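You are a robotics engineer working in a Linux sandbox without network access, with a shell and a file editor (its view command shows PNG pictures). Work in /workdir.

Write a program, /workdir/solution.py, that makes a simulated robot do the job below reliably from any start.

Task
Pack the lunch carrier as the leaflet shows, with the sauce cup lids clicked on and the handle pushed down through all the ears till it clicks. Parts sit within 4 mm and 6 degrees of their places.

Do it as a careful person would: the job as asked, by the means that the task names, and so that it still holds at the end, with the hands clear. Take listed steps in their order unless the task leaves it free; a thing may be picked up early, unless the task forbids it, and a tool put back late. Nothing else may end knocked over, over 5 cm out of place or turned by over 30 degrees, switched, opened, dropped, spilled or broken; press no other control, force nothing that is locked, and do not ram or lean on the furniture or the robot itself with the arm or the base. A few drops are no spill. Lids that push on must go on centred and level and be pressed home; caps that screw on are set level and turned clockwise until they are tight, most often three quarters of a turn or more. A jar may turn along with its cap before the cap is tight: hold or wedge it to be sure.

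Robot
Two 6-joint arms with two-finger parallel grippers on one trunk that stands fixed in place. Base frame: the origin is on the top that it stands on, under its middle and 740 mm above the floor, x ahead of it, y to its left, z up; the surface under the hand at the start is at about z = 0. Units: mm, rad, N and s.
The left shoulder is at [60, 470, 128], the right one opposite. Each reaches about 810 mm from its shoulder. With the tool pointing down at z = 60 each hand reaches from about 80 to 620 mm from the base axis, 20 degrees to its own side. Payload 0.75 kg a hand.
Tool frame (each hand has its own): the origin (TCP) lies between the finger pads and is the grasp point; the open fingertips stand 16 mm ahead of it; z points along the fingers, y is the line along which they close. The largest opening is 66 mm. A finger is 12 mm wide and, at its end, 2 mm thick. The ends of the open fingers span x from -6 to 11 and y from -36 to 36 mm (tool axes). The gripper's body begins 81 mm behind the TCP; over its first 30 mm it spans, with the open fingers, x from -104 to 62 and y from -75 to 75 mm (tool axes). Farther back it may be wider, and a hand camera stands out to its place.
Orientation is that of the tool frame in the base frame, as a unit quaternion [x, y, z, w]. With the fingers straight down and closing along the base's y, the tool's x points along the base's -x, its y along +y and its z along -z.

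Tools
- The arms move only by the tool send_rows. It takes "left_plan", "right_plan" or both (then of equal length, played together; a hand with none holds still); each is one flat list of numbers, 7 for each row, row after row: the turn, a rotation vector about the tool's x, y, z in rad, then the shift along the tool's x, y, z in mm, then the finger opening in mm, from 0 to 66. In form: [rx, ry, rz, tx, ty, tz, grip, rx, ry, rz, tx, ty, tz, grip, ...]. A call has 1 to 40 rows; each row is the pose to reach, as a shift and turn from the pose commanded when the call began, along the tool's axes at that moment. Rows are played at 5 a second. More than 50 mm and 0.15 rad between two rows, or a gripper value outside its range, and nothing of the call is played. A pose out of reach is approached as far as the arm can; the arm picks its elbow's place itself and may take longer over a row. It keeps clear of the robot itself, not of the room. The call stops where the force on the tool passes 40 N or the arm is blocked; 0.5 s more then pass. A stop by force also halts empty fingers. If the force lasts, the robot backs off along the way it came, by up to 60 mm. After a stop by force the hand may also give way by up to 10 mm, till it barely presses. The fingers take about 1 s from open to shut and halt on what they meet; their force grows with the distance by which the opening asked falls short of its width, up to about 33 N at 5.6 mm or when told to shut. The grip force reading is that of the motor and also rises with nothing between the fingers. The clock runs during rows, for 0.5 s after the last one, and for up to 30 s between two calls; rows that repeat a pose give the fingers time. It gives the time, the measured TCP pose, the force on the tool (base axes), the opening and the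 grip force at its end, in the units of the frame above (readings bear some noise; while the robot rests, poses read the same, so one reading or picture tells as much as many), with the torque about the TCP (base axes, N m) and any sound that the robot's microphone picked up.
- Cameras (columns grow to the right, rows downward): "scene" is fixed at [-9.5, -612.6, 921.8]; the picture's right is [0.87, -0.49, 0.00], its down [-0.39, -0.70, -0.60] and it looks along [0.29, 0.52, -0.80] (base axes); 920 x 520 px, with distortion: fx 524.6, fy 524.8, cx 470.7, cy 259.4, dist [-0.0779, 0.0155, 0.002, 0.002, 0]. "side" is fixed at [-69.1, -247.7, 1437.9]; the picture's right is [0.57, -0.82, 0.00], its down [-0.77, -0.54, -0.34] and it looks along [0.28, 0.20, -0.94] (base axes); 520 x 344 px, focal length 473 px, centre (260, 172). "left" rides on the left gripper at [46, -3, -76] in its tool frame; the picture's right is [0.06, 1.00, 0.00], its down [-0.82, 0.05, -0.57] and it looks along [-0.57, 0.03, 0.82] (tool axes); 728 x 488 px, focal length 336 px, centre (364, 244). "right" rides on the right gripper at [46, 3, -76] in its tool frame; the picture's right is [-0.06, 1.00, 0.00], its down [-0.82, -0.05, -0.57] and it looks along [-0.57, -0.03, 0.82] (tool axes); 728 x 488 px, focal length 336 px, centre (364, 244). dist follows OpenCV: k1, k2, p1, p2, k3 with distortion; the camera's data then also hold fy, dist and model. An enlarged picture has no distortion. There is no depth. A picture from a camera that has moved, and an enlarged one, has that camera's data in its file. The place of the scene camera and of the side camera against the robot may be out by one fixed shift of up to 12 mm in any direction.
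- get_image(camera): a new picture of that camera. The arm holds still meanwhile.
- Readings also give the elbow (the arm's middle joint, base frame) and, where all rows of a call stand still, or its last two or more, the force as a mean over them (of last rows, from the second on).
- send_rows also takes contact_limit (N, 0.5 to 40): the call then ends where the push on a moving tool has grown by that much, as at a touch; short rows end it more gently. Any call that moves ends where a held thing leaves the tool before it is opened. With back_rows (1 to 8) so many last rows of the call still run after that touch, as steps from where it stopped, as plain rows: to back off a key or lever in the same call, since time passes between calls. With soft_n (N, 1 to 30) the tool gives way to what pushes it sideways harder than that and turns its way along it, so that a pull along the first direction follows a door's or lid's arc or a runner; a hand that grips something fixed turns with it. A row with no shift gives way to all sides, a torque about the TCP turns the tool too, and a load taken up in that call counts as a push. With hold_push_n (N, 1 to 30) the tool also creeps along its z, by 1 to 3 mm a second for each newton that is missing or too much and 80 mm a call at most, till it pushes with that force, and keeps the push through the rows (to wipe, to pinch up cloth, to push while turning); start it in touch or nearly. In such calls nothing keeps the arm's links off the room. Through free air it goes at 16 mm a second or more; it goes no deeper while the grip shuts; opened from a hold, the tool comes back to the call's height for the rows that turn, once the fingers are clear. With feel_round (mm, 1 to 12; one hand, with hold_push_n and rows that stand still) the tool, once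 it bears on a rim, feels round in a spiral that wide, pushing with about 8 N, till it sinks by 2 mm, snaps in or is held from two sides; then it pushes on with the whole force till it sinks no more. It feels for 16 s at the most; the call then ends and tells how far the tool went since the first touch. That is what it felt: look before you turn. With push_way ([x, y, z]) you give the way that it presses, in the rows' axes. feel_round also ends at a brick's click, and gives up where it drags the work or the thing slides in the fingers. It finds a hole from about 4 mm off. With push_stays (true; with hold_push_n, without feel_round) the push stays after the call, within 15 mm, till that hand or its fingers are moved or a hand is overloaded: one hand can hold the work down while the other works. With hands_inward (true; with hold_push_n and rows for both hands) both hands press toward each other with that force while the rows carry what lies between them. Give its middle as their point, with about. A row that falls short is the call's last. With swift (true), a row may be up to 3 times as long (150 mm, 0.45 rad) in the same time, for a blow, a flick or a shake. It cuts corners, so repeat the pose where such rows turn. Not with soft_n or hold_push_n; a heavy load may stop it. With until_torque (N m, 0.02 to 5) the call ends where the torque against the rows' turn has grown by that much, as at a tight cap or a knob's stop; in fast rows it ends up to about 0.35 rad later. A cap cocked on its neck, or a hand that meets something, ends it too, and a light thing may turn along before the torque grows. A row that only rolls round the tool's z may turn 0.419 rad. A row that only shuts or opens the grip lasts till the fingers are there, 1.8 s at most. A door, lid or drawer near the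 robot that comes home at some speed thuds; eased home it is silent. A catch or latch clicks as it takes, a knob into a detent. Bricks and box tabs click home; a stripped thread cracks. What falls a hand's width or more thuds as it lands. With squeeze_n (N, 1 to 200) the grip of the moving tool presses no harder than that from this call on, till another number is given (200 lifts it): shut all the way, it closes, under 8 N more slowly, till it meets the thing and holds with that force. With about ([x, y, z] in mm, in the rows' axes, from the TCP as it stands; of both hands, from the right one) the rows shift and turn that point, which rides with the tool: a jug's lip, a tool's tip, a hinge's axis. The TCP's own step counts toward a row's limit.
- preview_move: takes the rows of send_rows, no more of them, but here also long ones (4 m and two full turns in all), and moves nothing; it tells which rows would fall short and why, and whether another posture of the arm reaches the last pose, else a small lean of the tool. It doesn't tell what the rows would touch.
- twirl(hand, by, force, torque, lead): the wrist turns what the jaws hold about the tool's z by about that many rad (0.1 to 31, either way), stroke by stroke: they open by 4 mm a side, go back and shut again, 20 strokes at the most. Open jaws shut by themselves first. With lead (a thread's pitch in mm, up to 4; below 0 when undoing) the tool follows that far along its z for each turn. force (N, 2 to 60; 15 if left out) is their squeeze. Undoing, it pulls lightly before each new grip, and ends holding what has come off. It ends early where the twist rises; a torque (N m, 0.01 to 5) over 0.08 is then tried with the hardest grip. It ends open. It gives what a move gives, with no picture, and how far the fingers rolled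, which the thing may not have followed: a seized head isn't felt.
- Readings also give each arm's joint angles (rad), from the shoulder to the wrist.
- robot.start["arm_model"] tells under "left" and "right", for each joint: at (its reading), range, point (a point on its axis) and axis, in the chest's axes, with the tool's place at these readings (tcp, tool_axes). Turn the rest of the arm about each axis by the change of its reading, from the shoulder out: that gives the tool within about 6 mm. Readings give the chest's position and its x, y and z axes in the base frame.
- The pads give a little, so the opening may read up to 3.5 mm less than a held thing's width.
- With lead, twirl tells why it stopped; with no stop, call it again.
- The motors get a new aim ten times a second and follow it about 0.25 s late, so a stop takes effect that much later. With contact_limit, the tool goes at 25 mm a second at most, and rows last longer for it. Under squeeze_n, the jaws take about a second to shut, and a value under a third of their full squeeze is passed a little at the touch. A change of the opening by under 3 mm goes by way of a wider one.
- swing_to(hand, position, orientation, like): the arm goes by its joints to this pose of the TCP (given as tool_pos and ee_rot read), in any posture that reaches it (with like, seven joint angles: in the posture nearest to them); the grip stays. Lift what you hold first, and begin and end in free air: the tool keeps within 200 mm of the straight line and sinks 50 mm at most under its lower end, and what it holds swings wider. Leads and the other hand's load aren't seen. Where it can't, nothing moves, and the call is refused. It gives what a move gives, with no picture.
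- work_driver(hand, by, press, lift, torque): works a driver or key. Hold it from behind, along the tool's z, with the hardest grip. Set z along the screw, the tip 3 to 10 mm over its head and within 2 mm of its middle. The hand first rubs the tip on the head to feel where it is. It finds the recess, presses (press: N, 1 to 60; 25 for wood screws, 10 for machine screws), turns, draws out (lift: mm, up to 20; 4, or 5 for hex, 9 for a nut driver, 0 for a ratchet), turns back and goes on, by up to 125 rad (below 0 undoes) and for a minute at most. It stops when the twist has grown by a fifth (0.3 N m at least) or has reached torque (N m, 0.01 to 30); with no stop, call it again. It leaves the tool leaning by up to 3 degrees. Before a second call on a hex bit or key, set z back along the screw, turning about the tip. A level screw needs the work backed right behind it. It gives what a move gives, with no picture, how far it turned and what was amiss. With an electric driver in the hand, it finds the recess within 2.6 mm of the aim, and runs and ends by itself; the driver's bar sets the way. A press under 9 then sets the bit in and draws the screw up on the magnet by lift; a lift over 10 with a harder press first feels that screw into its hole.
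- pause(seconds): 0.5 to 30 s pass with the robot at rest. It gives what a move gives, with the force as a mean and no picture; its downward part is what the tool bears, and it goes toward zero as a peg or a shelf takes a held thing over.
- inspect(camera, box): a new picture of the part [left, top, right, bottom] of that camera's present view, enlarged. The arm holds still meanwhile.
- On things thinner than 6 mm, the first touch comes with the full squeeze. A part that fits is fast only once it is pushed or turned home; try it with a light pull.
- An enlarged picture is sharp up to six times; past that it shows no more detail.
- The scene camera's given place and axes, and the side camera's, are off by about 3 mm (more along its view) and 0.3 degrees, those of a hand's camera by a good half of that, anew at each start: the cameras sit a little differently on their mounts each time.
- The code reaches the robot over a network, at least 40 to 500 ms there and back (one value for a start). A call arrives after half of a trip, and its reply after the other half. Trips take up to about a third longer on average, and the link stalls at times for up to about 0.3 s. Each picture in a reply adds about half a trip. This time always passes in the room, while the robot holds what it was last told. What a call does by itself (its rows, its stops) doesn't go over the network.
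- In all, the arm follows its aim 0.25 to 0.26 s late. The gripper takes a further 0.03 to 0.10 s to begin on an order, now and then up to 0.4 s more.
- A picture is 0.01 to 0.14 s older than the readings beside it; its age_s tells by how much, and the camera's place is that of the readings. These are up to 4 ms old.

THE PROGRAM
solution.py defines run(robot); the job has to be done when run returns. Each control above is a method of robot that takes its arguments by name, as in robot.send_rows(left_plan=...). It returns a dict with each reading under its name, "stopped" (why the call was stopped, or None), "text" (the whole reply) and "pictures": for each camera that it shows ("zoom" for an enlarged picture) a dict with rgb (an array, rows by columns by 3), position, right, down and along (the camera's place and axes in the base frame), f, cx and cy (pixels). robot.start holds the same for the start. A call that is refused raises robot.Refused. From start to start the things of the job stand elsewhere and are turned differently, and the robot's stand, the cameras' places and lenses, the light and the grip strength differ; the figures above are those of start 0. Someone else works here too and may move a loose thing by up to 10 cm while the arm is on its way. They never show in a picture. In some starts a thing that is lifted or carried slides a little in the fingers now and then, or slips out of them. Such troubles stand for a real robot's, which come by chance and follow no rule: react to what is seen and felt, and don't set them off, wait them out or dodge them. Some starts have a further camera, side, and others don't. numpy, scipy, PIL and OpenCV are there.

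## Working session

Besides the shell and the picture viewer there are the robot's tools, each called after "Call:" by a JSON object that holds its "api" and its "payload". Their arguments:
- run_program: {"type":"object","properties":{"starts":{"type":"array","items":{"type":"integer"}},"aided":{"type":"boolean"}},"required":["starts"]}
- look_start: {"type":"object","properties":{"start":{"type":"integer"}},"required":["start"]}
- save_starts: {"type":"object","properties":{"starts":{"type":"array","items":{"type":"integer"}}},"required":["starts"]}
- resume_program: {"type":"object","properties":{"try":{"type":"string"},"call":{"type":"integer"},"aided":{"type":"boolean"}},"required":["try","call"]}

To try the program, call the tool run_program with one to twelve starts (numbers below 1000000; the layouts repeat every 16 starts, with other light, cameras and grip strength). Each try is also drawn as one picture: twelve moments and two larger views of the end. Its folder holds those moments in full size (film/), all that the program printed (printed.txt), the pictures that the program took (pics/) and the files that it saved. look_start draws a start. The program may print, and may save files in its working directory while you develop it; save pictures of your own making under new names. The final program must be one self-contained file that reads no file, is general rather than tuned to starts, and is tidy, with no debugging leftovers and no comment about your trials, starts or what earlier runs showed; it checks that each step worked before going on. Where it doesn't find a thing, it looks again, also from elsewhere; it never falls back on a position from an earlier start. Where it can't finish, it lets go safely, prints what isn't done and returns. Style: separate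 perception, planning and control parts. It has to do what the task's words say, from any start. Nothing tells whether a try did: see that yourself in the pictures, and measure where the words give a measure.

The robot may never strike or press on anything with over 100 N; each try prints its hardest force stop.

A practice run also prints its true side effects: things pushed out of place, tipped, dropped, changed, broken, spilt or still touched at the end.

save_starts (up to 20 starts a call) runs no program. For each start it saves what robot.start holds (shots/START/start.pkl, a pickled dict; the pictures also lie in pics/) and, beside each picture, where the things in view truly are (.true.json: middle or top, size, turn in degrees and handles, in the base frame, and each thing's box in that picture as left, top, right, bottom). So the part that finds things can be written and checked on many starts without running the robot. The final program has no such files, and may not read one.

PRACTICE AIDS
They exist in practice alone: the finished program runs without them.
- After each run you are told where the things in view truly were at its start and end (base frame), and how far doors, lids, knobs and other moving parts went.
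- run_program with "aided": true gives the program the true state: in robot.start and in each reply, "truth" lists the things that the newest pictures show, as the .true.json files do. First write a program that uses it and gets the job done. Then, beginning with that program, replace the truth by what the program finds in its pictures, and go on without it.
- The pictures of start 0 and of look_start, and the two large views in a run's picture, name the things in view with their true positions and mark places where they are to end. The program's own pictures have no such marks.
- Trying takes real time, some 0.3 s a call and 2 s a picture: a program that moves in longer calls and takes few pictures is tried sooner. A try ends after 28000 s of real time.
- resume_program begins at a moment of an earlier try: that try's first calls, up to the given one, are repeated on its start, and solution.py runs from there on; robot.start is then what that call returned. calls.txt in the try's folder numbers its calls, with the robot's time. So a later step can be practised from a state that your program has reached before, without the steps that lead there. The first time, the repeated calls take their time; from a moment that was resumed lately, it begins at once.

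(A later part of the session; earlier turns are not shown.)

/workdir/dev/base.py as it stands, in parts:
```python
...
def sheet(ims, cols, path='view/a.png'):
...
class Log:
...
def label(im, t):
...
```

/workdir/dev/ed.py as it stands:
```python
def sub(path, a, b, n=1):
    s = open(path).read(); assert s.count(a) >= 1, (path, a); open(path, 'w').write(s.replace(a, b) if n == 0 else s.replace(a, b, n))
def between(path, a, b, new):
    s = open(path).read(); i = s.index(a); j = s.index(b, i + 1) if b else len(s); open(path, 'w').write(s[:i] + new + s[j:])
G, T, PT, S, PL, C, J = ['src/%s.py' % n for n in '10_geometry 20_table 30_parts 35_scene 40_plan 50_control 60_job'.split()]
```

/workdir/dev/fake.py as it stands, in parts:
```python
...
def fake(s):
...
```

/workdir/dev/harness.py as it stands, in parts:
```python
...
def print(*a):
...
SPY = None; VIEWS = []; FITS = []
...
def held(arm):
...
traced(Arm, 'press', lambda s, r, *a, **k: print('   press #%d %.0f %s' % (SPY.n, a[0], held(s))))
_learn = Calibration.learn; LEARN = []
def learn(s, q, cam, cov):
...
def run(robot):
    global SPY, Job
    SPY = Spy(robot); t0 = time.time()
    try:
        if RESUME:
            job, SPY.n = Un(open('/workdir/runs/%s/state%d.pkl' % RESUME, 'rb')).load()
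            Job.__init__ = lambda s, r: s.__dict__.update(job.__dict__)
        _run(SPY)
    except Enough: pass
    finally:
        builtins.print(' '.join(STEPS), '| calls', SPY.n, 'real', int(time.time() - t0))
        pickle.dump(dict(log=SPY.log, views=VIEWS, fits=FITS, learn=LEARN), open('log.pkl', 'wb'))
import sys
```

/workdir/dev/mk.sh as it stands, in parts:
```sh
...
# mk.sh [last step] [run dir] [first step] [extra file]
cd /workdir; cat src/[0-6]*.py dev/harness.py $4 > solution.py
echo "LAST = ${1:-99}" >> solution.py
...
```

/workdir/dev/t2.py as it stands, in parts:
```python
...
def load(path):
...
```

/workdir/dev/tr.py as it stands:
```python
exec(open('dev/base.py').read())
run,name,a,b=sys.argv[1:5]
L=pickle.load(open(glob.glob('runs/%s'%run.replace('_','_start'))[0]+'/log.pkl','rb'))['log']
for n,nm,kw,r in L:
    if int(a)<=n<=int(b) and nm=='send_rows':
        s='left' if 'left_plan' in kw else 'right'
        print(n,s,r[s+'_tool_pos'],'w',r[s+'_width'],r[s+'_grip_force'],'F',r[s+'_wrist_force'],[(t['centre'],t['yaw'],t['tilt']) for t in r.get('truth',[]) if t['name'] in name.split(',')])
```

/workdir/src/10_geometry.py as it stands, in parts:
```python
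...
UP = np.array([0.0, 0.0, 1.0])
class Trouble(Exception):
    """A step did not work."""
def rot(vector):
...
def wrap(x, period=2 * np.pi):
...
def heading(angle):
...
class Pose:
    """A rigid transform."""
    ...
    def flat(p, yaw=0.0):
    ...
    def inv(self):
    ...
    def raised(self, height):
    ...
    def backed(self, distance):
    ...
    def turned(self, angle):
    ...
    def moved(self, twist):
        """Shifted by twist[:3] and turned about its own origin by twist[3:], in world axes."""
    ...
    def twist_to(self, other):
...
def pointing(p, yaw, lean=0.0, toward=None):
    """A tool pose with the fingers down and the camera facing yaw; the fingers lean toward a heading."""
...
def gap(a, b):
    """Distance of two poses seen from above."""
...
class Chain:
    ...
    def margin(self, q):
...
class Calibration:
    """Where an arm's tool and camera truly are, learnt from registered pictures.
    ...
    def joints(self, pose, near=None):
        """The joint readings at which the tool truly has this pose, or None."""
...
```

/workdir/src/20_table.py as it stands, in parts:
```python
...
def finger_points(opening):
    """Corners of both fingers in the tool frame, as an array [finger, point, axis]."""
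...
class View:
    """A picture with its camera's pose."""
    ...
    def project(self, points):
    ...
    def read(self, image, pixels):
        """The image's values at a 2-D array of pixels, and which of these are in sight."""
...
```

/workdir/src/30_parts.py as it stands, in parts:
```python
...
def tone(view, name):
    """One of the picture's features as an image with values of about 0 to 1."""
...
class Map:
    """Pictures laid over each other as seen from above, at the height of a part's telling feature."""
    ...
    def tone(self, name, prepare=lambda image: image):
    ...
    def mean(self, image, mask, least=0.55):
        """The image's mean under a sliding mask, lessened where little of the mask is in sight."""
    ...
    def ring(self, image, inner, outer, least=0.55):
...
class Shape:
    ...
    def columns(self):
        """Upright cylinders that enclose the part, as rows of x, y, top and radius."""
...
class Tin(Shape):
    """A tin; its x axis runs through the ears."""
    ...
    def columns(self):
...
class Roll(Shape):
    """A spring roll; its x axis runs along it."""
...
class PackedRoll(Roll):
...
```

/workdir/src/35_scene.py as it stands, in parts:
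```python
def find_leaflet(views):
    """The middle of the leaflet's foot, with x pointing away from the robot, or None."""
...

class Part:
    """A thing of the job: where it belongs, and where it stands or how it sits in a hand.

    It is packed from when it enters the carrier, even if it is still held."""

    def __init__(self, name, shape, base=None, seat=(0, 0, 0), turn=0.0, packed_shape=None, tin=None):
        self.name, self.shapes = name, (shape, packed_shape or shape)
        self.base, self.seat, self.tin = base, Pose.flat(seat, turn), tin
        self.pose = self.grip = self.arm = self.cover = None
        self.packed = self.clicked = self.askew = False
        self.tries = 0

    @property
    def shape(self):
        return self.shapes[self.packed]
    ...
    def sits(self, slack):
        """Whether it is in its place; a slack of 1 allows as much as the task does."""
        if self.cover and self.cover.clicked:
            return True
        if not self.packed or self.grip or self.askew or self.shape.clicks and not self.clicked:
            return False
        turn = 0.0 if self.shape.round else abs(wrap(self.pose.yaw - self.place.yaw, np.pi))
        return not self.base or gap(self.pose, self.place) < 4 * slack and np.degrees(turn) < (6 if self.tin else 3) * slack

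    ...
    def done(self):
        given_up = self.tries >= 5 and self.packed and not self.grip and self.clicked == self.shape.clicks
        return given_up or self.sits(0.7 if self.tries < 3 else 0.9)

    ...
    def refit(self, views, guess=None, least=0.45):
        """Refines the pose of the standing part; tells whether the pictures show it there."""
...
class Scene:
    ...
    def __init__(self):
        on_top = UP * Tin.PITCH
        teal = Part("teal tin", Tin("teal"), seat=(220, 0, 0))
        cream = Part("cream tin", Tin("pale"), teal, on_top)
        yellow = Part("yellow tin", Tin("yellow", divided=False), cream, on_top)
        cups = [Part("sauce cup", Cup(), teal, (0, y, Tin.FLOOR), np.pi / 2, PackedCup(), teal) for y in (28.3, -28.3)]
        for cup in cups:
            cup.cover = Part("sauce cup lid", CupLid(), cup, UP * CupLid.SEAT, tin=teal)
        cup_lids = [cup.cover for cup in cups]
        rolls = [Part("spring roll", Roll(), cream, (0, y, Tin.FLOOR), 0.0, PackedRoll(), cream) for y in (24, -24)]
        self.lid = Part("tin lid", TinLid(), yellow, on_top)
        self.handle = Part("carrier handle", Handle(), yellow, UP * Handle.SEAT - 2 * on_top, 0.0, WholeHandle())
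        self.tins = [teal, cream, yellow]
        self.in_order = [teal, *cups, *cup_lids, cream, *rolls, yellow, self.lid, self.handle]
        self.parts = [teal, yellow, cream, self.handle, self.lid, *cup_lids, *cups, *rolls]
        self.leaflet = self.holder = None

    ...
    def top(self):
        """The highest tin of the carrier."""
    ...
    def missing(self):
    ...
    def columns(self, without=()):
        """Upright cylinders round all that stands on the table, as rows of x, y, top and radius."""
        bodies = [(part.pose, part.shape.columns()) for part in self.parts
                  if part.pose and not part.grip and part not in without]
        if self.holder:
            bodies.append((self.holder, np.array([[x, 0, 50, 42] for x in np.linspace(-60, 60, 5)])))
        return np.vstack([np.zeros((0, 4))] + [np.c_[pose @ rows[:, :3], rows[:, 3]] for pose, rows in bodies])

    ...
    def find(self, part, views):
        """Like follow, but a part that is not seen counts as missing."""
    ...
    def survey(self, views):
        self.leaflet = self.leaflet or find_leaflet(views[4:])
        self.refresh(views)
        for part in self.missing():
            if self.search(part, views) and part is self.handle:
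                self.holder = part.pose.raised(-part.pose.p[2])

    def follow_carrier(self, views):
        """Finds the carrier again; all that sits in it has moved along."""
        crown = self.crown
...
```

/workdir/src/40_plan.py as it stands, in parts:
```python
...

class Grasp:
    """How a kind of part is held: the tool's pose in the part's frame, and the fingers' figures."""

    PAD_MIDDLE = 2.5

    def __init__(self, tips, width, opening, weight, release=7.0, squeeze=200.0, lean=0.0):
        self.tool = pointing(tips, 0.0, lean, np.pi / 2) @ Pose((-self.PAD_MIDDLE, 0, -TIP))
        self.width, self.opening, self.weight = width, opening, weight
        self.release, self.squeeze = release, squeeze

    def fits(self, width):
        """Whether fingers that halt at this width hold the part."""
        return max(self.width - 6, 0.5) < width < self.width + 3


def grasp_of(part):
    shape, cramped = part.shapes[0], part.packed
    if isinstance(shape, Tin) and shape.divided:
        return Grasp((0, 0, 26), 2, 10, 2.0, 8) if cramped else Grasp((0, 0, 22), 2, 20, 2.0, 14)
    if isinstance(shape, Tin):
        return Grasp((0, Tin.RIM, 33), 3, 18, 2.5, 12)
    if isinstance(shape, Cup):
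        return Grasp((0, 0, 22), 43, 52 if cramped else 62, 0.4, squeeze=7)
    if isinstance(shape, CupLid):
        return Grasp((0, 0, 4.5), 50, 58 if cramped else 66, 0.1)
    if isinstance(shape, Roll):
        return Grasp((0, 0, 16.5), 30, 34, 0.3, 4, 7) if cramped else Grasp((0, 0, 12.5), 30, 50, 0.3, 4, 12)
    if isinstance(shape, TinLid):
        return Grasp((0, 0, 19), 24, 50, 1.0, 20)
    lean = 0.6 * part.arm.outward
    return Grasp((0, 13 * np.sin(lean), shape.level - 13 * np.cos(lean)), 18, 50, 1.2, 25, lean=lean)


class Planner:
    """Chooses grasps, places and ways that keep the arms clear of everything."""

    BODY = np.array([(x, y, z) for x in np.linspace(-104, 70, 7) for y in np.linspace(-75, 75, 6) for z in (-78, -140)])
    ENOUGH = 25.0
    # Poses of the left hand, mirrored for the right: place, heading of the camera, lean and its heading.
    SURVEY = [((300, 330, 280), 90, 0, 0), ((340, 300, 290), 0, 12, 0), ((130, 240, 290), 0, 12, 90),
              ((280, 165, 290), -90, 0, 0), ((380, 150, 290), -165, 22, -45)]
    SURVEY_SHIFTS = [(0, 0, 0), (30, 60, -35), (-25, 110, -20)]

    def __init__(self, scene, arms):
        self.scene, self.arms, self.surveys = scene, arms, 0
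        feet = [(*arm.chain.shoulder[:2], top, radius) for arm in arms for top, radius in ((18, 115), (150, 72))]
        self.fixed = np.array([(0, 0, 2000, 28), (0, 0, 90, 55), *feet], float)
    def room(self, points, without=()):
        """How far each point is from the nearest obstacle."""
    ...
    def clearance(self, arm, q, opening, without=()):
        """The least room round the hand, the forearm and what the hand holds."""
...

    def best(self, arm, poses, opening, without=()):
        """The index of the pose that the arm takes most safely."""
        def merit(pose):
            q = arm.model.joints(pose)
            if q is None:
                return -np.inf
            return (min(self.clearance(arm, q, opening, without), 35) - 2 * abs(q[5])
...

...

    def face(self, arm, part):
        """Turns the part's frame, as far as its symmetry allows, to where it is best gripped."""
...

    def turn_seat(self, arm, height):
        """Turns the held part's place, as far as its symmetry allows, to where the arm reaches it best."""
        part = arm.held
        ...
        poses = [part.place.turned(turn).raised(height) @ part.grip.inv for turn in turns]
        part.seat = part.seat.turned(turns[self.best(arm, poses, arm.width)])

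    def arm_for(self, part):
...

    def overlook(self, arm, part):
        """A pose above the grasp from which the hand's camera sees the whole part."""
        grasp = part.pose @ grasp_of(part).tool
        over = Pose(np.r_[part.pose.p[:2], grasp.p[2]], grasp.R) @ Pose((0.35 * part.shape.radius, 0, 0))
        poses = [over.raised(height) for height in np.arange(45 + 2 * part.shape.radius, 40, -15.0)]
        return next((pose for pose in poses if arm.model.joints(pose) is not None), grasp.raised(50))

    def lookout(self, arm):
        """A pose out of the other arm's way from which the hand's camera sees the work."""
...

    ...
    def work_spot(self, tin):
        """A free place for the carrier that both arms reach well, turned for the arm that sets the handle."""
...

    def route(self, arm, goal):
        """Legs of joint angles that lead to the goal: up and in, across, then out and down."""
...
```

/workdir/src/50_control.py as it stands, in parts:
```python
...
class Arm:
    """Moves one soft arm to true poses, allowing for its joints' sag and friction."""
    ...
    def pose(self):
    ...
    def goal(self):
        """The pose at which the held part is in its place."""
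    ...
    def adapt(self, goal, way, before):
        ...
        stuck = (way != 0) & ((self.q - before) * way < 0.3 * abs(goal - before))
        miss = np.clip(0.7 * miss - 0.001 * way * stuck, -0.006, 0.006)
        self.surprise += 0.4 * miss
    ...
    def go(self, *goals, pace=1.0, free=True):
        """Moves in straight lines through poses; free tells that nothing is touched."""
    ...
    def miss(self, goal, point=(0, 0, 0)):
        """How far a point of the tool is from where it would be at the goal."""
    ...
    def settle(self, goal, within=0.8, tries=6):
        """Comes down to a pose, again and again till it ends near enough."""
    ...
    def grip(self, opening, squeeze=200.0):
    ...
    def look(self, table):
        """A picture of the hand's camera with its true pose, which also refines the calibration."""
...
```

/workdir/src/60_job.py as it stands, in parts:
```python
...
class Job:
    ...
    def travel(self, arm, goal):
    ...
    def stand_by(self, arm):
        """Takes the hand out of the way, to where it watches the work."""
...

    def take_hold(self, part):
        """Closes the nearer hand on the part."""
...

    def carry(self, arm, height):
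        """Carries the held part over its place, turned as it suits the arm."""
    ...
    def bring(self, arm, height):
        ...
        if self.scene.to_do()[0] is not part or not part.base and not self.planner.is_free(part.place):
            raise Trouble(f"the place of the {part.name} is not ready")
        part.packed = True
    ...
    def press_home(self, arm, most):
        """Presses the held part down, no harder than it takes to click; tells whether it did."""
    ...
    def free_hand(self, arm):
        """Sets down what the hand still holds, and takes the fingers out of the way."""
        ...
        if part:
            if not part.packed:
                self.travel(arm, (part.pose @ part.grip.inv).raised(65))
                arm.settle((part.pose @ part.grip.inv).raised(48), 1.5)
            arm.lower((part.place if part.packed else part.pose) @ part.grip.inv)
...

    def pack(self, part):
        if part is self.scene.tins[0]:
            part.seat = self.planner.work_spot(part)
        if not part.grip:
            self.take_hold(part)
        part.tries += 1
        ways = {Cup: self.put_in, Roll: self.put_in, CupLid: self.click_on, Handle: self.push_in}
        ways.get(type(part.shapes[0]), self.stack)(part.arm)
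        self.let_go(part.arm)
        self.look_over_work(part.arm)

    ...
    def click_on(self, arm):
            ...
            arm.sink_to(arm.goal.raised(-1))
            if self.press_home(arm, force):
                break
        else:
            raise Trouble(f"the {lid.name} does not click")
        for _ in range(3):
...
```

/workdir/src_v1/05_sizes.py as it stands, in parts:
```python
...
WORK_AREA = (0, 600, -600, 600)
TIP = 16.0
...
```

```bash
cd /workdir && rm -rf runs/00[1-9]_* runs/01[0-4]_*/pics runs/01[0-4]_*/state*.pkl && cp -r src dev/src_016 && python3 - <<'E'
exec(open('dev/ed.py').read())
# adapt gain
sub(C, "miss = np.clip(0.7 * miss - 0.001 * way * stuck, -0.006, 0.006)", "miss = np.clip(0.35 * miss - 0.001 * way * stuck, -0.004, 0.004)")
# Part
sub(S, """        self.tries = 0

    @property
    def shape""", """        self.lean, self.failed_grasps, self.tries = np.zeros(3), [], 0

    @property
    def shape""")
sub(S, """        if self.cover and self.cover.clicked:
            return True""", """        if self.cover and (self.cover.clicked or self.cover.packed and not self.cover.grip):
            return True""")
sub(S, """        return given_up or self.sits(0.7 if self.tries < 3 else 0.9)""",
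 """        return given_up or self.sits(0.9 if self.tries >= 3 or self.cover and self.cover.tries else 0.7)""")
sub(S, "self.leaflet = self.holder = None", "self.leaflet = self.holder = self.dish = None")
sub(S, "[[x, 0, 50, 42] for x in np.linspace(-60, 60, 5)]", "[[x, y, 50, 21] for x in np.linspace(-75, 75, 9) for y in (-18, 18)]")
sub(S, """                self.holder = part.pose.raised(-part.pose.p[2])
""", """                self.holder = part.pose.raised(-part.pose.p[2])
        if self.dish is None and not self.missing():
            self.dish = np.mean([roll.pose.p for roll in self.rolls], 0)
""")
sub(S, """        rolls = [Part("spring roll", Roll(), cream, (0, y, Tin.FLOOR), 0.0, PackedRoll(), cream) for y in (24, -24)]
""", """        rolls = [Part("spring roll", Roll(), cream, (0, y, Tin.FLOOR), 0.0, PackedRoll(), cream) for y in (24, -24)]
        self.rolls = rolls
""")
# Grasp
between(PL, "class Grasp:", "    def fits", '''class Grasp:
    """How a kind of part is held: the tool's pose in the part's frame, and the fingers' figures."""

    PAD_MIDDLE = 2.5

    def __init__(self, tips, width, opening, weight, release=7.0, squeeze=200.0, lean=0.0):
        self.tips = pointing(tips, 0.0, lean, np.pi / 2)
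        self.width, self.opening, self.weight = width, opening, weight
        self.release, self.squeeze = release, squeeze

    def tool(self, lean):
        """The tool's pose, leant about the fingertips by a rotation vector in its own axes."""
        return self.tips @ Pose(R=rot(lean)) @ Pose((-self.PAD_MIDDLE, 0, -TIP))

''')
E
grep -n "\.tool\b" src/40_plan.py src/60_job.py | grep -i grasp
```

```text
src/40_plan.py:94:        part.pose = frames[self.best(arm, [frame @ grasp.tool for frame in frames], grasp.opening, [part])]
src/40_plan.py:122:        grasp = part.pose @ grasp_of(part).tool
src/60_job.py:140:        depth = part.shape.height - (grasp.tool @ (0, 0, TIP))[2]
src/60_job.py:148:                arm.go((part.pose @ grasp.tool).backed(depth + 25), pace=1.7)
src/60_job.py:154:        goal, arm.opening = part.pose @ grasp.tool, grasp.opening
src/60_job.py:165:        seen, part.grip = arm.pose.inv @ part.pose, grasp.tool.inv
```

```bash
cd /workdir && python3 - <<'E'
exec(open('dev/ed.py').read())
sub(PL, "grasp = part.pose @ grasp_of(part).tool\n", "grasp = part.pose @ grasp_of(part).tool(part.lean)\n")
sub(PL, "frame @ grasp.tool for", "frame @ grasp.tool(part.lean) for")
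E
cat > dev/cl.py <<'E'
exec(open('dev/fake.py').read())
from collections import defaultdict
out=defaultdict(list)
for s in range(16):
    job=fake(s); pl=job.planner
    for p in job.scene.in_order:
        if p.pose is None: continue
        arm=p.arm=pl.arm_for(p); pl.face(arm,p); g=grasp_of(p); T=p.pose@g.tool(p.lean); q=arm.model.joints(T)
        out[p.name].append((round(pl.clearance(arm,q,g.opening,[p])), round(pl.room(T@pl.BODY,[p]).min())))
        p.pose=None if p is not job.scene.handle else p.pose
for k,v in out.items(): print(k, sorted(a for a,b in v)[:12], sorted(b for a,b in v)[:8])
E
python3 dev/cl.py
```

```text
teal tin [36, 50, 51, 52, 53, 57, 59, 61, 64, 64, 64, 64] [36, 50, 51, 52, 53, 57, 59, 61]
sauce cup [34, 35, 35, 35, 36, 37, 38, 39, 40, 42, 42, 42] [44, 45, 47, 64, 64, 64, 64, 64]
sauce cup lid [13, 17, 24, 28, 34, 35, 36, 36, 37, 38, 38, 40] [13, 17, 24, 30, 35, 36, 42, 43]
cream tin [26, 26, 39, 41, 58, 60, 61, 64, 64, 64, 69, 69] [26, 26, 39, 41, 60, 61, 64, 64]
spring roll [-7, 1, 2, 4, 12, 15, 16, 16, 16, 18, 20, 20] [-7, 1, 2, 12, 13, 16, 16, 16]
yellow tin [53, 61, 69, 71, 77, 77, 77, 77, 80, 81, 83, 86] [53, 61, 69, 71, 77, 77, 77, 77]
tin lid [33, 37, 44, 48, 59, 63, 63, 66, 66, 76, 85, 87] [36, 38, 50, 54, 63, 63, 63, 66]
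carrier handle [119, 119, 119, 119, 119, 119, 119, 119, 119, 119, 119, 119] [169, 169, 169, 169, 169, 169, 169, 169]
```

```bash
cd /workdir && cat > dev/cl.py <<'E'
exec(open('dev/fake.py').read())
for s in range(28):
    job=fake(s); pl=job.planner
    for p in job.scene.in_order:
        if p.pose is None: continue
        arm=p.arm=pl.arm_for(p); pl.face(arm,p); g=grasp_of(p); T=p.pose@g.tool(p.lean); q=arm.model.joints(T)
        c=pl.clearance(arm,q,g.opening,[p]); r=pl.room(T@pl.BODY,[p])
        if c<14 or p.lean.any(): print(s,p.name,p.pose.p,round(c),'body',round(r.min()),pl.BODY[r.argmin()],(T@pl.BODY)[r.argmin()].round(),'handle',job.scene.handle.pose.p,'lean',p.lean)
        p.pose=None if p is not job.scene.handle else p.pose
E
python3 dev/cl.py; ls runs/016_start16/film; grep -n -m6 -E "stopped|force" runs/016_start16/calls.txt | head -3
```

```text
0 spring roll [ 353. -212.    0.] -7 body -7 [-75. -75. -78.] [ 440. -149.  106.] handle [ 446. -195.   10.] lean [0. 0. 0.]
2 spring roll [ 147. -329.    0.] 2 body 2 [ 70. -75. -78.] [ 119. -426.  106.] handle [ 416. -135.   10.] lean [0. 0. 0.]
5 sauce cup lid [ 86. 321.   0.] 13 body 13 [ 70. -15. -78.] [ 61. 385.  98.] handle [ 475. -168.   10.] lean [0. 0. 0.]
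5 spring roll [125. -53.   0.] 12 body 12 [ 70.  75. -78.] [ 27. -30. 106.] handle [ 475. -168.   10.] lean [0. 0. 0.]
6 spring roll [ 144. -322.    0.] 1 body 1 [ 70.  75. -78.] [  80. -400.  106.] handle [ 397. -184.   10.] lean [0. 0. 0.]
13 spring roll [  57. -104.    0.] 4 body 13 [-17.  75. -78.] [ 19. -37. 106.] handle [ 438. -151.   10.] lean [0. 0. 0.]
16 spring roll [ 353. -212.    0.] -7 body -7 [-75. -75. -78.] [ 440. -149.  106.] handle [ 446. -195.   10.] lean [0. 0. 0.]
18 spring roll [ 147. -329.    0.] 2 body 2 [ 70. -75. -78.] [ 119. -426.  106.] handle [ 416. -135.   10.] lean [0. 0. 0.]
21 sauce cup lid [ 86. 321.   0.] 13 body 13 [ 70. -15. -78.] [ 61. 385.  98.] handle [ 475. -169.   10.] lean [0. 0. 0.]
21 spring roll [125. -53.   0.] 12 body 12 [ 70.  75. -78.] [ 27. -30. 106.] handle [ 475. -169.   10.] lean [0. 0. 0.]
22 spring roll [ 144. -322.    0.] 1 body 1 [ 70.  75. -78.] [  80. -400.  106.] handle [ 397. -184.   10.] lean [0. 0. 0.]
00_0s.png
01_31s.png
02_66s.png
03_90s.png
04_117s.png
05_146s.png
06_184s.png
07_237s.png
08_297s.png
09_376s.png
10_472s.png
11_577s.png
```

View /workdir/runs/016_start16/film.png

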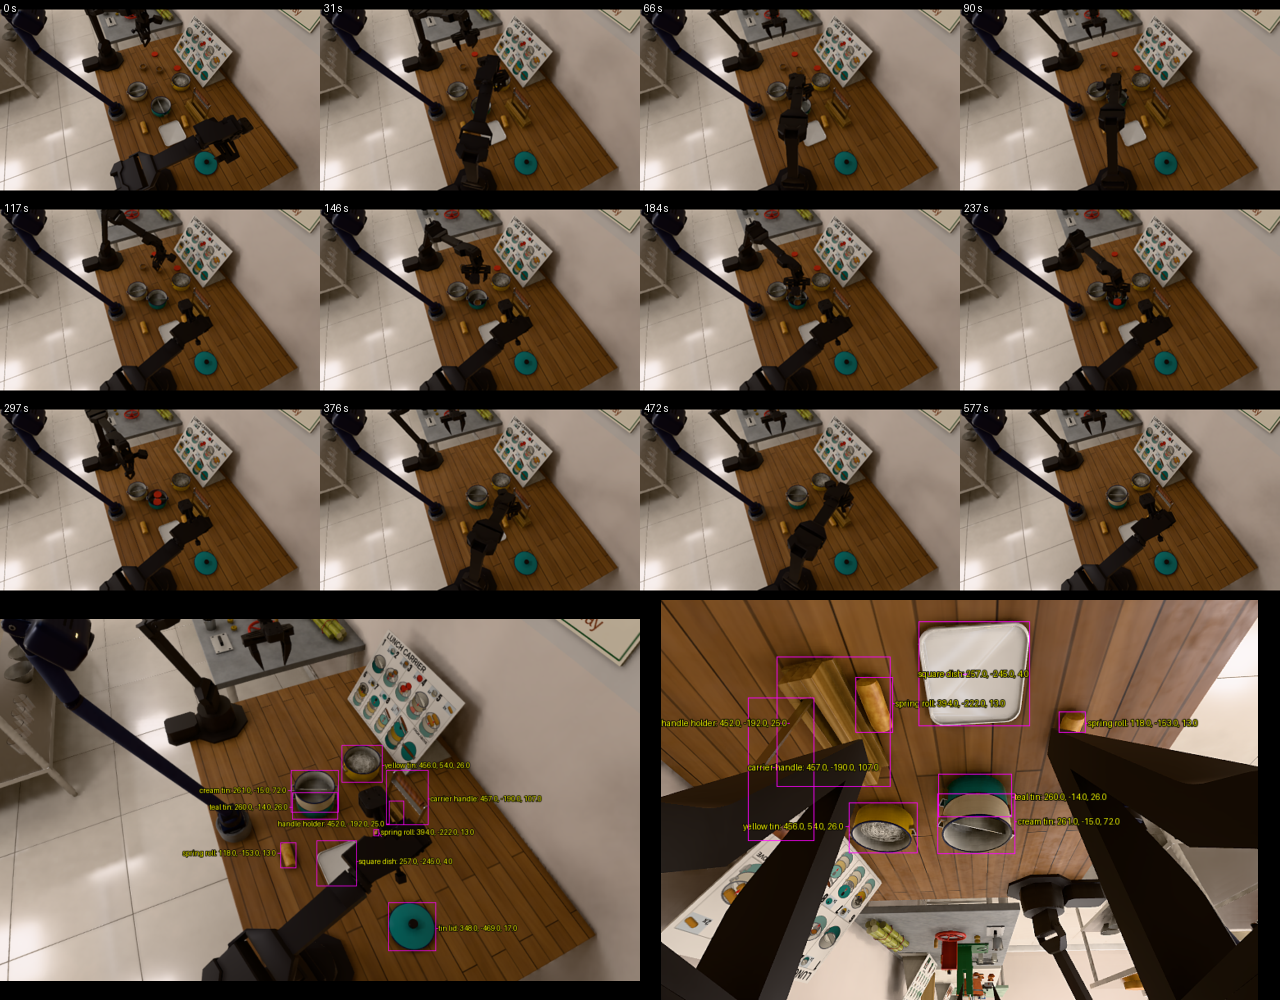

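```bash
cd /workdir && python3 dev/tr.py 016_16 "carrier handle" 216 228 | cut -c1-200 | head -14; cat > dev/gb.py <<'E'
exec(open('dev/base.py').read())
L=Log('016_12'); ims=[]
st=pickle.load(open('shots/12/start.pkl','rb'))
calls={n:(name,kw,r) for n,name,kw,r in L.log}
import json
fs=sorted(glob.glob('runs/016_start12/pics/*.png')); print(len(fs), fs[40:44])
for i,d in enumerate(L.views):
    if d['f'][0]<400: print(i,d['n'],d['p'].round(),end='; ')
E
python3 dev/gb.py | cut -c1-600
```

```text
218 right [349.7, -216.9, 150.7] w 65.6 0.0 F [-4.2, -5.6, -2.2] [([446.0, -195.0, 107.0], -82.0, 2)]
221 right [352.3, -200.5, 65.6] w 65.6 0.2 F [0.5, 0.5, 3.1] [([446.0, -195.0, 107.0], -82.0, 2)]
224 right [353.5, -200.9, 47.1] w 49.6 0.1 F [1.4, 1.3, 3.5] [([446.0, -195.0, 107.0], -82.0, 2)]
225 right [352.8, -199.8, 29.1] w 49.6 0.0 F [1.2, 1.4, 3.0] [([446.0, -195.0, 107.0], -82.0, 2)]
226 right [352.6, -200.5, 27.9] w 29.8 10.1 F [1.1, 1.3, 3.3] [([446.0, -195.0, 107.0], -82.0, 2)]
227 right [354.2, -199.7, 78.8] w 11.2 0.1 F [1.1, 0.7, 3.0] [([446.0, -195.0, 107.0], -82.0, 2)]
228 right [353.9, -200.0, 77.5] w 17.6 0.0 F [0.9, 1.0, 1.2] [([446.0, -195.0, 107.0], -82.0, 2)]
135 ['runs/016_start12/pics/119_left.png', 'runs/016_start12/pics/127_left.png', 'runs/016_start12/pics/128_zoom.png', 'runs/016_start12/pics/133_left.png']
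4 33 [261. 275. 377.]; 5 33 [231. -60. 374.]; 6 33 [306. 284. 356.]; 7 33 [ 299. -285.  356.]; 8 33 [278. 294. 352.]; 9 33 [ 278. -296.  354.]; 10 33 [ 82. 220. 366.]; 11 33 [  82. -221.  362.]; 12 33 [276. 213. 367.]; 13 33 [ 278. -210.  365.]; 14 33 [403. 188. 367.]; 15 33 [ 404. -187.  366.]; 16 39 [134. -64. 279.]; 17 42 [156. -59. 171.]; 18 50 [ 46.   4. -76.]; 20 52 [199. 374. 317.]; 21 56 [ 46.   4. -76.]; 23 63 [256. -61. 265.]; 25 69 [265. 272. 204.]; 26 72 [276. 270. 149.]; 27 80 [ 48.  -4. -77.]; 29 86 [ 48.  -4. -77.]; 31 93 [210.  28. 269.]; 33 96 [100. 314. 207.]; 34 99 [101. 303
```

```bash
cd /workdir && cat > dev/gb.py <<'E'
exec(open('dev/base.py').read())
fs=sorted(glob.glob('runs/016_start12/pics/*.png'))
fs=[f for f in fs if 'zoom' not in f]
ims=[label(cv2.resize(cv2.imread(f)[...,::-1],None,fx=.6,fy=.6)*1.0*1.8,f[-14:]) for f in fs[-9:]]
sheet(ims,3)
E
python3 dev/gb.py
```

```text
(no output)
```

View /workdir/view/a.png

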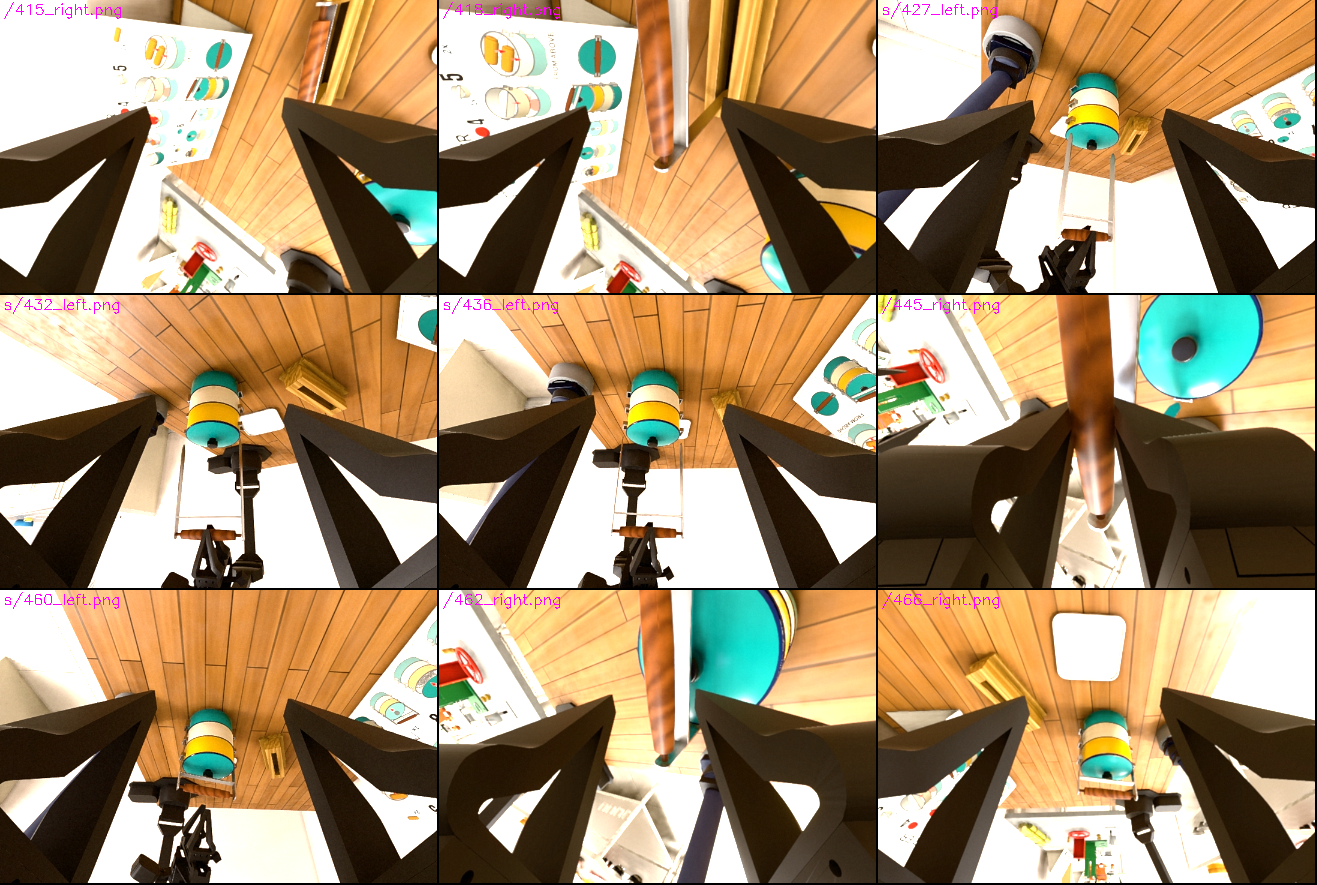

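```bash
cd /workdir && cat > dev/gb.py <<'E'
exec(open('dev/base.py').read())
ims=[]
for s in (0,3,7,9):
  st=pickle.load(open('shots/%d/start.pkl'%s,'rb'))
  for cam in ('scene','side'):
    if cam not in st['pictures']: continue
    v=View(st['pictures'][cam])
    for side in ('left','right'):
        T=Pose(st[side+'_tool_pos'],Rotation.from_quat(st[side+'_ee_rot']).as_matrix())
        c=T@(0,0,-90); px=v.project(c); r=150*v.focal[0]/(v.pose.inv@c)[2]; size=320
        if (px<10).any() or (px>v.size).any(): continue
        k=size/2/r; M=np.array([[k,0,size/2-k*px[0]],[0,k,size/2-k*px[1]]])
        im=cv2.warpAffine((255*(v.rgb/255.)**0.45).astype(np.uint8),M,(size,size),flags=cv2.INTER_CUBIC)
        P=v.project(T@np.array([(-104,-75,-81),(62,-75,-81),(62,75,-81),(-104,75,-81)]))@M[:,:2].T+M[:,2]
        cv2.polylines(im,[P.astype(np.int32)],True,(0,255,0),1); ims.append(im)
sheet(ims[:8],4)
E
python3 dev/gb.py
```

```text
(no output)
```

View /workdir/view/a.png

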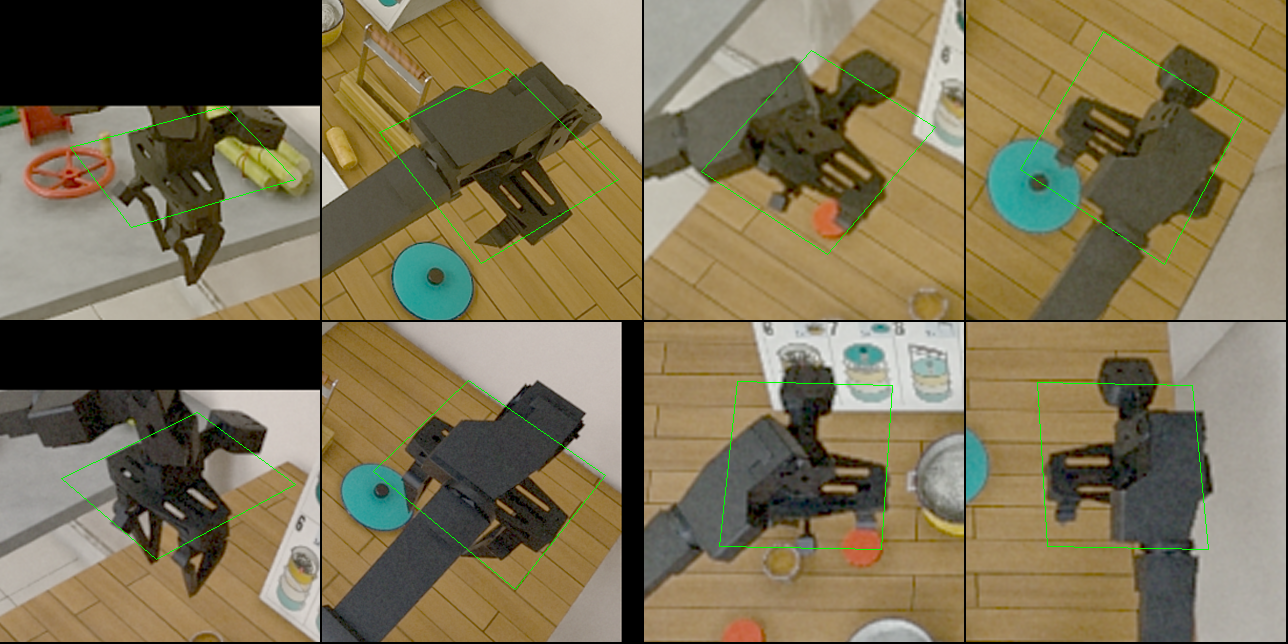

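```bash
cd /workdir && python3 - <<'E'
exec(open('dev/ed.py').read())
# undo dish proxy; keep a map of pale things instead
sub(S, "self.leaflet = self.holder = self.dish = None", "self.leaflet = self.holder = self.bare = None")
sub(S, """        if self.dish is None and not self.missing():
            self.dish = np.mean([roll.pose.p for roll in self.rolls], 0)
""", "")
sub(S, "        self.rolls = rolls\n", "")
sub(S, """        self.leaflet = self.leaflet or find_leaflet(views[4:])
""", """        self.leaflet = self.leaflet or find_leaflet(views[4:])
        self.bare = find_bare_places(views)
""")
sub(S, "class Part:", '''def find_bare_places(views):
    """Points of the table with no dish or other pale thing round them."""
    chart = Map(views, WORK_AREA, 0.0, 4.0)
    bare = (chart.ring(chart.tone("pale"), 0, 45) < 0.15) & (chart.ring(chart.seen, 0, 45, 1.0) > 0.9)
    return chart.grid[::3, ::3][bare[::3, ::3]].astype(float)


class Part:''')
sub(PL, """    BODY = np.array([(x, y, z) for x in np.linspace(-104, 70, 7) for y in np.linspace(-75, 75, 6) for z in (-78, -140)])
""", """    BODY_WIDTHS = {-106: 30, -75: 35, -40: 78, -12: 78, 12: 78, 38: 78, 65: 20}
    BODY = np.array([(x, y, z) for x, half in BODY_WIDTHS.items() for y in np.linspace(-half, half, 6)
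                     for z in (-78, -110, -145)])
""")
between(PL, "    def best(", "    def turn_seat", '''    def merit(self, arm, pose, opening, without=()):
        """How safely the arm takes a pose; far below zero if it would touch something."""
        q = arm.model.joints(pose)
        if q is None:
            return -np.inf
        room = self.clearance(arm, q, opening, without)
        return (min(room, 35) - self.TOUCH * (room < 0) - 2 * abs(q[5])
                - 100 * max(0.3 - arm.chain.margin(q), 0) - 50 * (arm.model.joints(pose.raised(75)) is None))

    def face(self, arm, part):
        """Turns the part's frame, as far as its symmetry allows, to where it is best gripped.

        The hand leans only where it does not get at the part upright."""
        part.lean = np.zeros(3)
        if part.packed:
            return
        grasp = grasp_of(part)
        frames = [part.pose.turned(a) for a in np.radians(np.arange(0, 360, 15 if part.shape.round else 180))]

        def merit(frame, lean):
            tool = frame @ grasp.tool(lean)
            failures = sum(np.linalg.norm(tool.twist_to(other) * (1, 1, 1, 60, 60, 60)) < 12 for other in part.failed_grasps)
            return self.merit(arm, tool, grasp.opening, [part]) - 30 * np.linalg.norm(lean) - 10 * failures ** 2

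        ways = [(merit(frame, part.lean), frame, part.lean) for frame in frames]
        if max(way[0] for way in ways) < -self.TOUCH / 2 or len(part.failed_grasps) > 1:
            ways += [(merit(frame, lean), frame, np.array(lean)) for frame in frames for lean in grasp.leans]
        best, part.pose, part.lean = max(ways, key=lambda way: way[0])
        if best < -self.TOUCH / 2:
            raise Trouble(f"the {arm.side} hand does not get at the {part.name}")

''')
sub(PL, "        part.seat = part.seat.turned(turns[self.best(arm, poses, arm.width)])", "        part.seat = part.seat.turned(turns[np.argmax([self.merit(arm, pose, arm.width) for pose in poses])])")
sub(PL, "    ENOUGH = 25.0\n", "    ENOUGH, TOUCH = 25.0, 1000.0\n")
between(PL, "    def __init__(self, tips", "    def tool(", '''    def __init__(self, tips, width, opening, weight, release=7.0, squeeze=200.0, lean=0.0, rolls=(0,)):
        self.tips = pointing(tips, 0.0, lean, np.pi / 2)
        self.width, self.opening, self.weight = width, opening, weight
        self.release, self.squeeze = release, squeeze
        self.leans = [] if lean else [(x, y, 0.0) for x in rolls for y in (-0.5, -0.25, 0, 0.25, 0.5)]

''')
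sub(PL, """        return Grasp((0, 0, 16.5), 30, 34, 0.3, 4, 7) if cramped else Grasp((0, 0, 12.5), 30, 50, 0.3, 4, 12)
""", """        if cramped:
            return Grasp((0, 0, 16.5), 30, 34, 0.3, 4, 7)
        return Grasp((0, 0, 12.5), 30, 46, 0.3, 4, 12, rolls=(-0.45, -0.25, 0, 0.25, 0.45))
""")
between(PL, "    def overlook", "    def lookout", '''    def overlook(self, arm, part):
        """A pose above the grasp from which the hand's camera sees the whole part."""
        grasp = part.pose @ grasp_of(part).tool(part.lean)
        over = Pose(np.r_[part.pose.p[:2], grasp.p[2]], grasp.R) @ Pose((0.35 * part.shape.radius, 0, 0))
        poses = map(over.backed if part.lean.any() else over.raised, np.arange(45 + 2 * part.shape.radius, 40, -15.0))
        return next((pose for pose in poses if arm.model.joints(pose) is not None), grasp.raised(50))

''')
sub(PL, "    def route(", '''    def resting_place(self, arm):
        """A free place near the one that the held part came from, where an upright hand gets at it."""
        part, places = arm.held, self.scene.bare
        if part is self.scene.handle or part.pose.p[2] < 5 and not part.lean.any():
            return part.pose
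        far = np.linalg.norm((places - arm.chain.shoulder)[:, :2], axis=1)
        lacks = [part.shape.radius + 35 - self.room(places - 99 * UP), 100 - self.room(places + 90 * UP, tall=True),
                 far - 480, 220 - far, 90 - places[:, 0], abs(places[:, 1]) - 520]
        cost = np.linalg.norm(places - part.pose.p, axis=1) + 20 * np.maximum(lacks, 0).sum(0)
        return Pose(places[cost.argmin()], part.pose.R)

    def route(''')
E
```

```text
(no output)
```

```bash
cd /workdir && python3 - <<'E'
exec(open('dev/ed.py').read())
between(PL, "    def resting_place", "    def route(", '''    def resting_place(self, arm):
        """A place on the table, near the one that the held part came from, where an upright hand gets at it."""
        part, places = arm.held, self.scene.bare
        if part.lean.any() or part.pose.p[2] > part.shape.foot + 5:
            grasp = grasp_of(part)
            places = places[self.room(places - 99 * UP) > part.shape.radius + 30]
            for place in sorted(places, key=lambda place: np.linalg.norm(place - part.pose.p)):
                pose = Pose(place, part.pose.R)
                if all(self.merit(arm, pose @ tool, grasp.opening) > 15 for tool in (grasp.tool(), part.grip.inv)):
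                    return pose
        return part.pose

''')
sub(PL, "def tool(self, lean):", "def tool(self, lean=(0, 0, 0)):")
sub(PL, "30, 46, 0.3", "30, 42, 0.3")
between(J, "    def take_hold", "    def carry", '''    def approach(self, arm, part):
        """Brings the hand close over the part, following it if it has been moved."""
        grasp = grasp_of(part)
        for _ in range(4):
            self.planner.face(arm, part)
            before = part.pose
            self.travel(arm, self.planner.overlook(arm, part))
            views = [arm.look(self.table)]
            self.scene.find(part, views)
            if gap(before, part.pose) < 10 and abs(wrap(before.yaw - part.pose.yaw)) < 0.2:
                arm.go((part.pose @ grasp.tool(part.lean)).backed(grasp.depth(part) + 25), pace=1.7)
                views.append(arm.look(self.table))
                if part.refit(views[1:], least=0.3) and part.refit(views, least=0.3):
                    return
        raise Trouble(f"the {part.name} does not stay where it is seen")

    def take_hold(self, part):
        """Closes the nearer hand on the part."""
        arm = part.arm = self.planner.arm_for(part)
        self.stand_by(arm.partner)
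        self.approach(arm, part)
        grasp = grasp_of(part)
        goal, arm.opening = part.pose @ grasp.tool(part.lean), grasp.opening
        part.failed_grasps.append(goal)
        arm.settle(goal.backed(grasp.depth(part) + 5), 2.0)
        arm.go(goal)
        for _ in range(3):
            if 1.5 < abs(arm.miss(goal)[2]) < 6:
                arm.go(goal.backed(9), goal)
        if arm.miss(goal)[2] >= 6:
            raise Trouble(f"the fingers do not get round the {part.name}")
        arm.grip(0.0, grasp.squeeze)
        if not grasp.fits(arm.width):
            raise Trouble(f"the fingers did not close on the {part.name}")
        part.failed_grasps.pop()
        seen, part.grip = arm.pose.inv @ part.pose, goal.inv @ part.pose
        part.grip.p[::2] = seen.p[::2]
        arm.held, arm.load, arm.heard = part, grasp.weight, ""

''')
sub(PL, "    def fits(self, width):", '''    def depth(self, part):
        """How far the fingertips reach below the part's top."""
        return part.shape.height - self.tips.p[2]

    def fits(self, width):''')
sub(J, """            raise Trouble(f"the place of the {part.name} is not ready")""", """            part.packed = part.clicked
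            raise Trouble(f"the place of the {part.name} is not ready")""")
sub(J, """            if not part.packed:
                self.travel(arm, (part.pose""", """            if not part.packed:
                part.pose = self.planner.resting_place(arm)
                self.travel(arm, (part.pose""")
sub(J, """            self.take_hold(part)
        part.tries += 1
""", """            self.take_hold(part)
        if part.lean.any():
            part.arm.go(part.arm.pose.backed(30))
            return self.free_hand(part.arm)
        part.tries += 1
""")
sub(J, "    def pack(self, part):\n", '    def pack(self, part):\n        """Packs one part; one that stands too cramped for an upright hand is first set down elsewhere."""\n')
sub(J, """            if self.press_home(arm, force):
                break
        else:
            raise""", """            if self.press_home(arm, force if arm.miss(arm.goal)[2] < 5 else 0):
                break
        else:
            lid.packed = False
            raise""")
sub('dev/harness.py', "_learn = Calibration.learn;", """_adapt = Arm.adapt; ADAPT = []
def adapt(s, goal, way, before):
    ADAPT.append(dict(n=SPY.n, side=s.side, goal=goal, way=way, before=before, q=s.q, aim=s.aim, load=s.load, surprise=s.surprise.copy(), held=s.held and s.held.name)); _adapt(s, goal, way, before)
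Arm.adapt = adapt
_learn = Calibration.learn;""")
sub('dev/harness.py', "learn=LEARN)", "learn=LEARN, adapt=ADAPT)")
E
python3 dev/cl.py; cat > dev/cl2.py <<'E'
exec(open('dev/fake.py').read())
rng=np.random.default_rng(0)
job=fake(16); pl=job.planner; p=job.scene.in_order[6]; p.pose=Pose.flat((391,-224,0),np.radians(-80)); arm=p.arm=pl.arm_for(p)
for q in job.scene.in_order[:6]: q.pose=None
try: pl.face(arm,p)
except Trouble as t: print(t)
g=grasp_of(p); print(p.lean, pl.clearance(arm,arm.model.joints(p.pose@g.tool(p.lean)),g.opening,[p]))
from collections import Counter
res=Counter()
for s in range(16):
    job=fake(s); pl=job.planner
    for p in job.scene.in_order[:-1]:
        if p.pose is None: continue
        home=p.pose
        for k in range(6):
            a=rng.uniform(0,6.3); p.pose=Pose.flat(home.p+rng.uniform(40,100)*heading(a),home.yaw+rng.uniform(-.5,.5))
            cols=p.shape.columns()
            if (pl.room(p.pose@cols[:,:3]-300*UP,[p])-cols[:,3]).min()<8: continue
            arm=p.arm=pl.arm_for(p); t=time.time()
            try: pl.face(arm,p); r='lean' if p.lean.any() else 'ok'
            except Trouble as e: r='fail'; print(s,p.name,p.pose.p,round(time.time()-t,1))
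            res[p.name,r]+=1
        p.pose=None if p is not job.scene.tins[0] else pl.work_spot(p)
print(sorted(res.items()))
E
python3 dev/cl2.py
```

```text
0 spring roll [ 353. -212.    0.] 35 body 49 [-40. -78. -78.] [ 383. -203.  138.] handle [ 446. -195.   10.] lean [ 0.45 -0.25  0.  ]
13 spring roll [  57. -104.    0.] 8 body 10 [-40.  78. -78.] [ 33. -18. 106.] handle [ 438. -151.   10.] lean [0. 0. 0.]
16 spring roll [ 353. -212.    0.] 35 body 49 [-40. -78. -78.] [ 383. -203.  138.] handle [ 446. -195.   10.] lean [ 0.45 -0.25  0.  ]
the right hand does not get at the spring roll
[0. 0. 0.] -8.801126280866882
[(('cream tin', 'ok'), 65), (('sauce cup', 'ok'), 135), (('sauce cup lid', 'ok'), 116), (('spring roll', 'lean'), 6), (('spring roll', 'ok'), 152), (('teal tin', 'ok'), 66), (('tin lid', 'ok'), 87), (('yellow tin', 'lean'), 2), (('yellow tin', 'ok'), 27)]
```

```bash
cd /workdir && python3 - <<'E'
exec(open('dev/ed.py').read())
sub(PL, "self.TOUCH * (room < 0)", "self.TOUCH * (room < -self.PADDING)")
sub(PL, "ENOUGH, TOUCH = 25.0, 1000.0", "ENOUGH, PADDING, TOUCH = 25.0, 4.0, 1000.0")
sub(PL, "- 30 * np.linalg.norm(lean)", "- 100 * np.linalg.norm(lean)")
E
python3 dev/cl.py; cat > dev/cl3.py <<'E'
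exec(open('dev/fake.py').read())
job=fake(16); pl=job.planner; p=job.scene.in_order[6]; p.pose=Pose.flat((391,-224,0),np.radians(-80)); arm=p.arm=pl.arm_for(p)
for q in job.scene.in_order[:6]+job.scene.in_order[7:8]: q.pose=None
g=grasp_of(p)
for f in (p.pose,p.pose.turned(np.pi)):
  for l in (-.6,-.45,-.25,0,.25,.45,.6):
    T=f@g.tool((l,0,0)); F=finger_points(g.opening).reshape(-1,3); r=pl.room(T@F,[p])
    print(l, round(pl.room(T@pl.BODY,[p]).min()), round(r.min()), F[r.argmin()], pl.merit(arm,T,g.opening,[p]))
pl.face(arm,p); print(p.lean)
E
python3 dev/cl3.py; grep STEP runs/016_start16/log.txt | sed -n 7,12p;  grep STEP runs/016_start17/log.txt | sed -n 5,8p
```

```text
0 spring roll [ 353. -212.    0.] 17 body 17 [-40. -78. -78.] [ 412. -179.  123.] handle [ 446. -195.   10.] lean [0.25 0.   0.  ]
13 spring roll [  57. -104.    0.] 8 body 10 [-40.  78. -78.] [ 33. -18. 106.] handle [ 438. -151.   10.] lean [0. 0. 0.]
16 spring roll [ 353. -212.    0.] 17 body 17 [-40. -78. -78.] [ 412. -179.  123.] handle [ 446. -195.   10.] lean [0.25 0.   0.  ]
-0.6 30 1 [-1.5 23.  16. ] -inf
-0.45 12 -1 [-1.5 23.  16. ] -5.734931671903208
-0.25 -10 -5 [-7. 31.  0.] -1014.7469909739275
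0 -5 -9 [-7. 31.  0.] -1012.8577301019261
0.25 -13 -15 [-13.   38.5 -16. ] -1026.3641015199573
0.45 -14 -16 [-13.   23.8 -16. ] -1023.2469994298874
0.6 -16 -18 [-13.   23.8 -16. ] -1032.899440450906
-0.6 -14 -16 [ 15.5 -23.8 -16. ] -1031.494013939126
-0.45 -14 -14 [ 15.5 -23.8 -16. ] -1023.0848803174632
-0.25 -13 -15 [-13.  -38.5 -16. ] -1024.8467361709602
0 -5 -9 [ 12. -31.   0.] -1011.0034353600762
0.25 -11 -5 [ 12. -31.   0.] -1012.6594969908192
0.45 12 -1 [ -1.5 -23.   16. ] -1.9888733817012927
0.6 30 1 [ -1.5 -23.   16. ] 0.6986824958555813
[0.45 0.   0.  ]
STEP 6 cream tin after call 176 t=290 cpu 19
STEP 7 spring roll after call 214 t=362 cpu 20
STEP recover after call 227 t=387 cpu 21
STEP survey after call 229 t=391 cpu 21
STEP 7 spring roll after call 262 t=433 cpu 24
STEP recover after call 269 t=448 cpu 24
STEP 4 sauce cup lid after call 117 t=195 cpu 17
STEP 5 sauce cup lid after call 143 t=238 cpu 18
STEP recover after call 184 t=325 cpu 19
STEP 3 sauce cup after call 196 t=344 cpu 20
```

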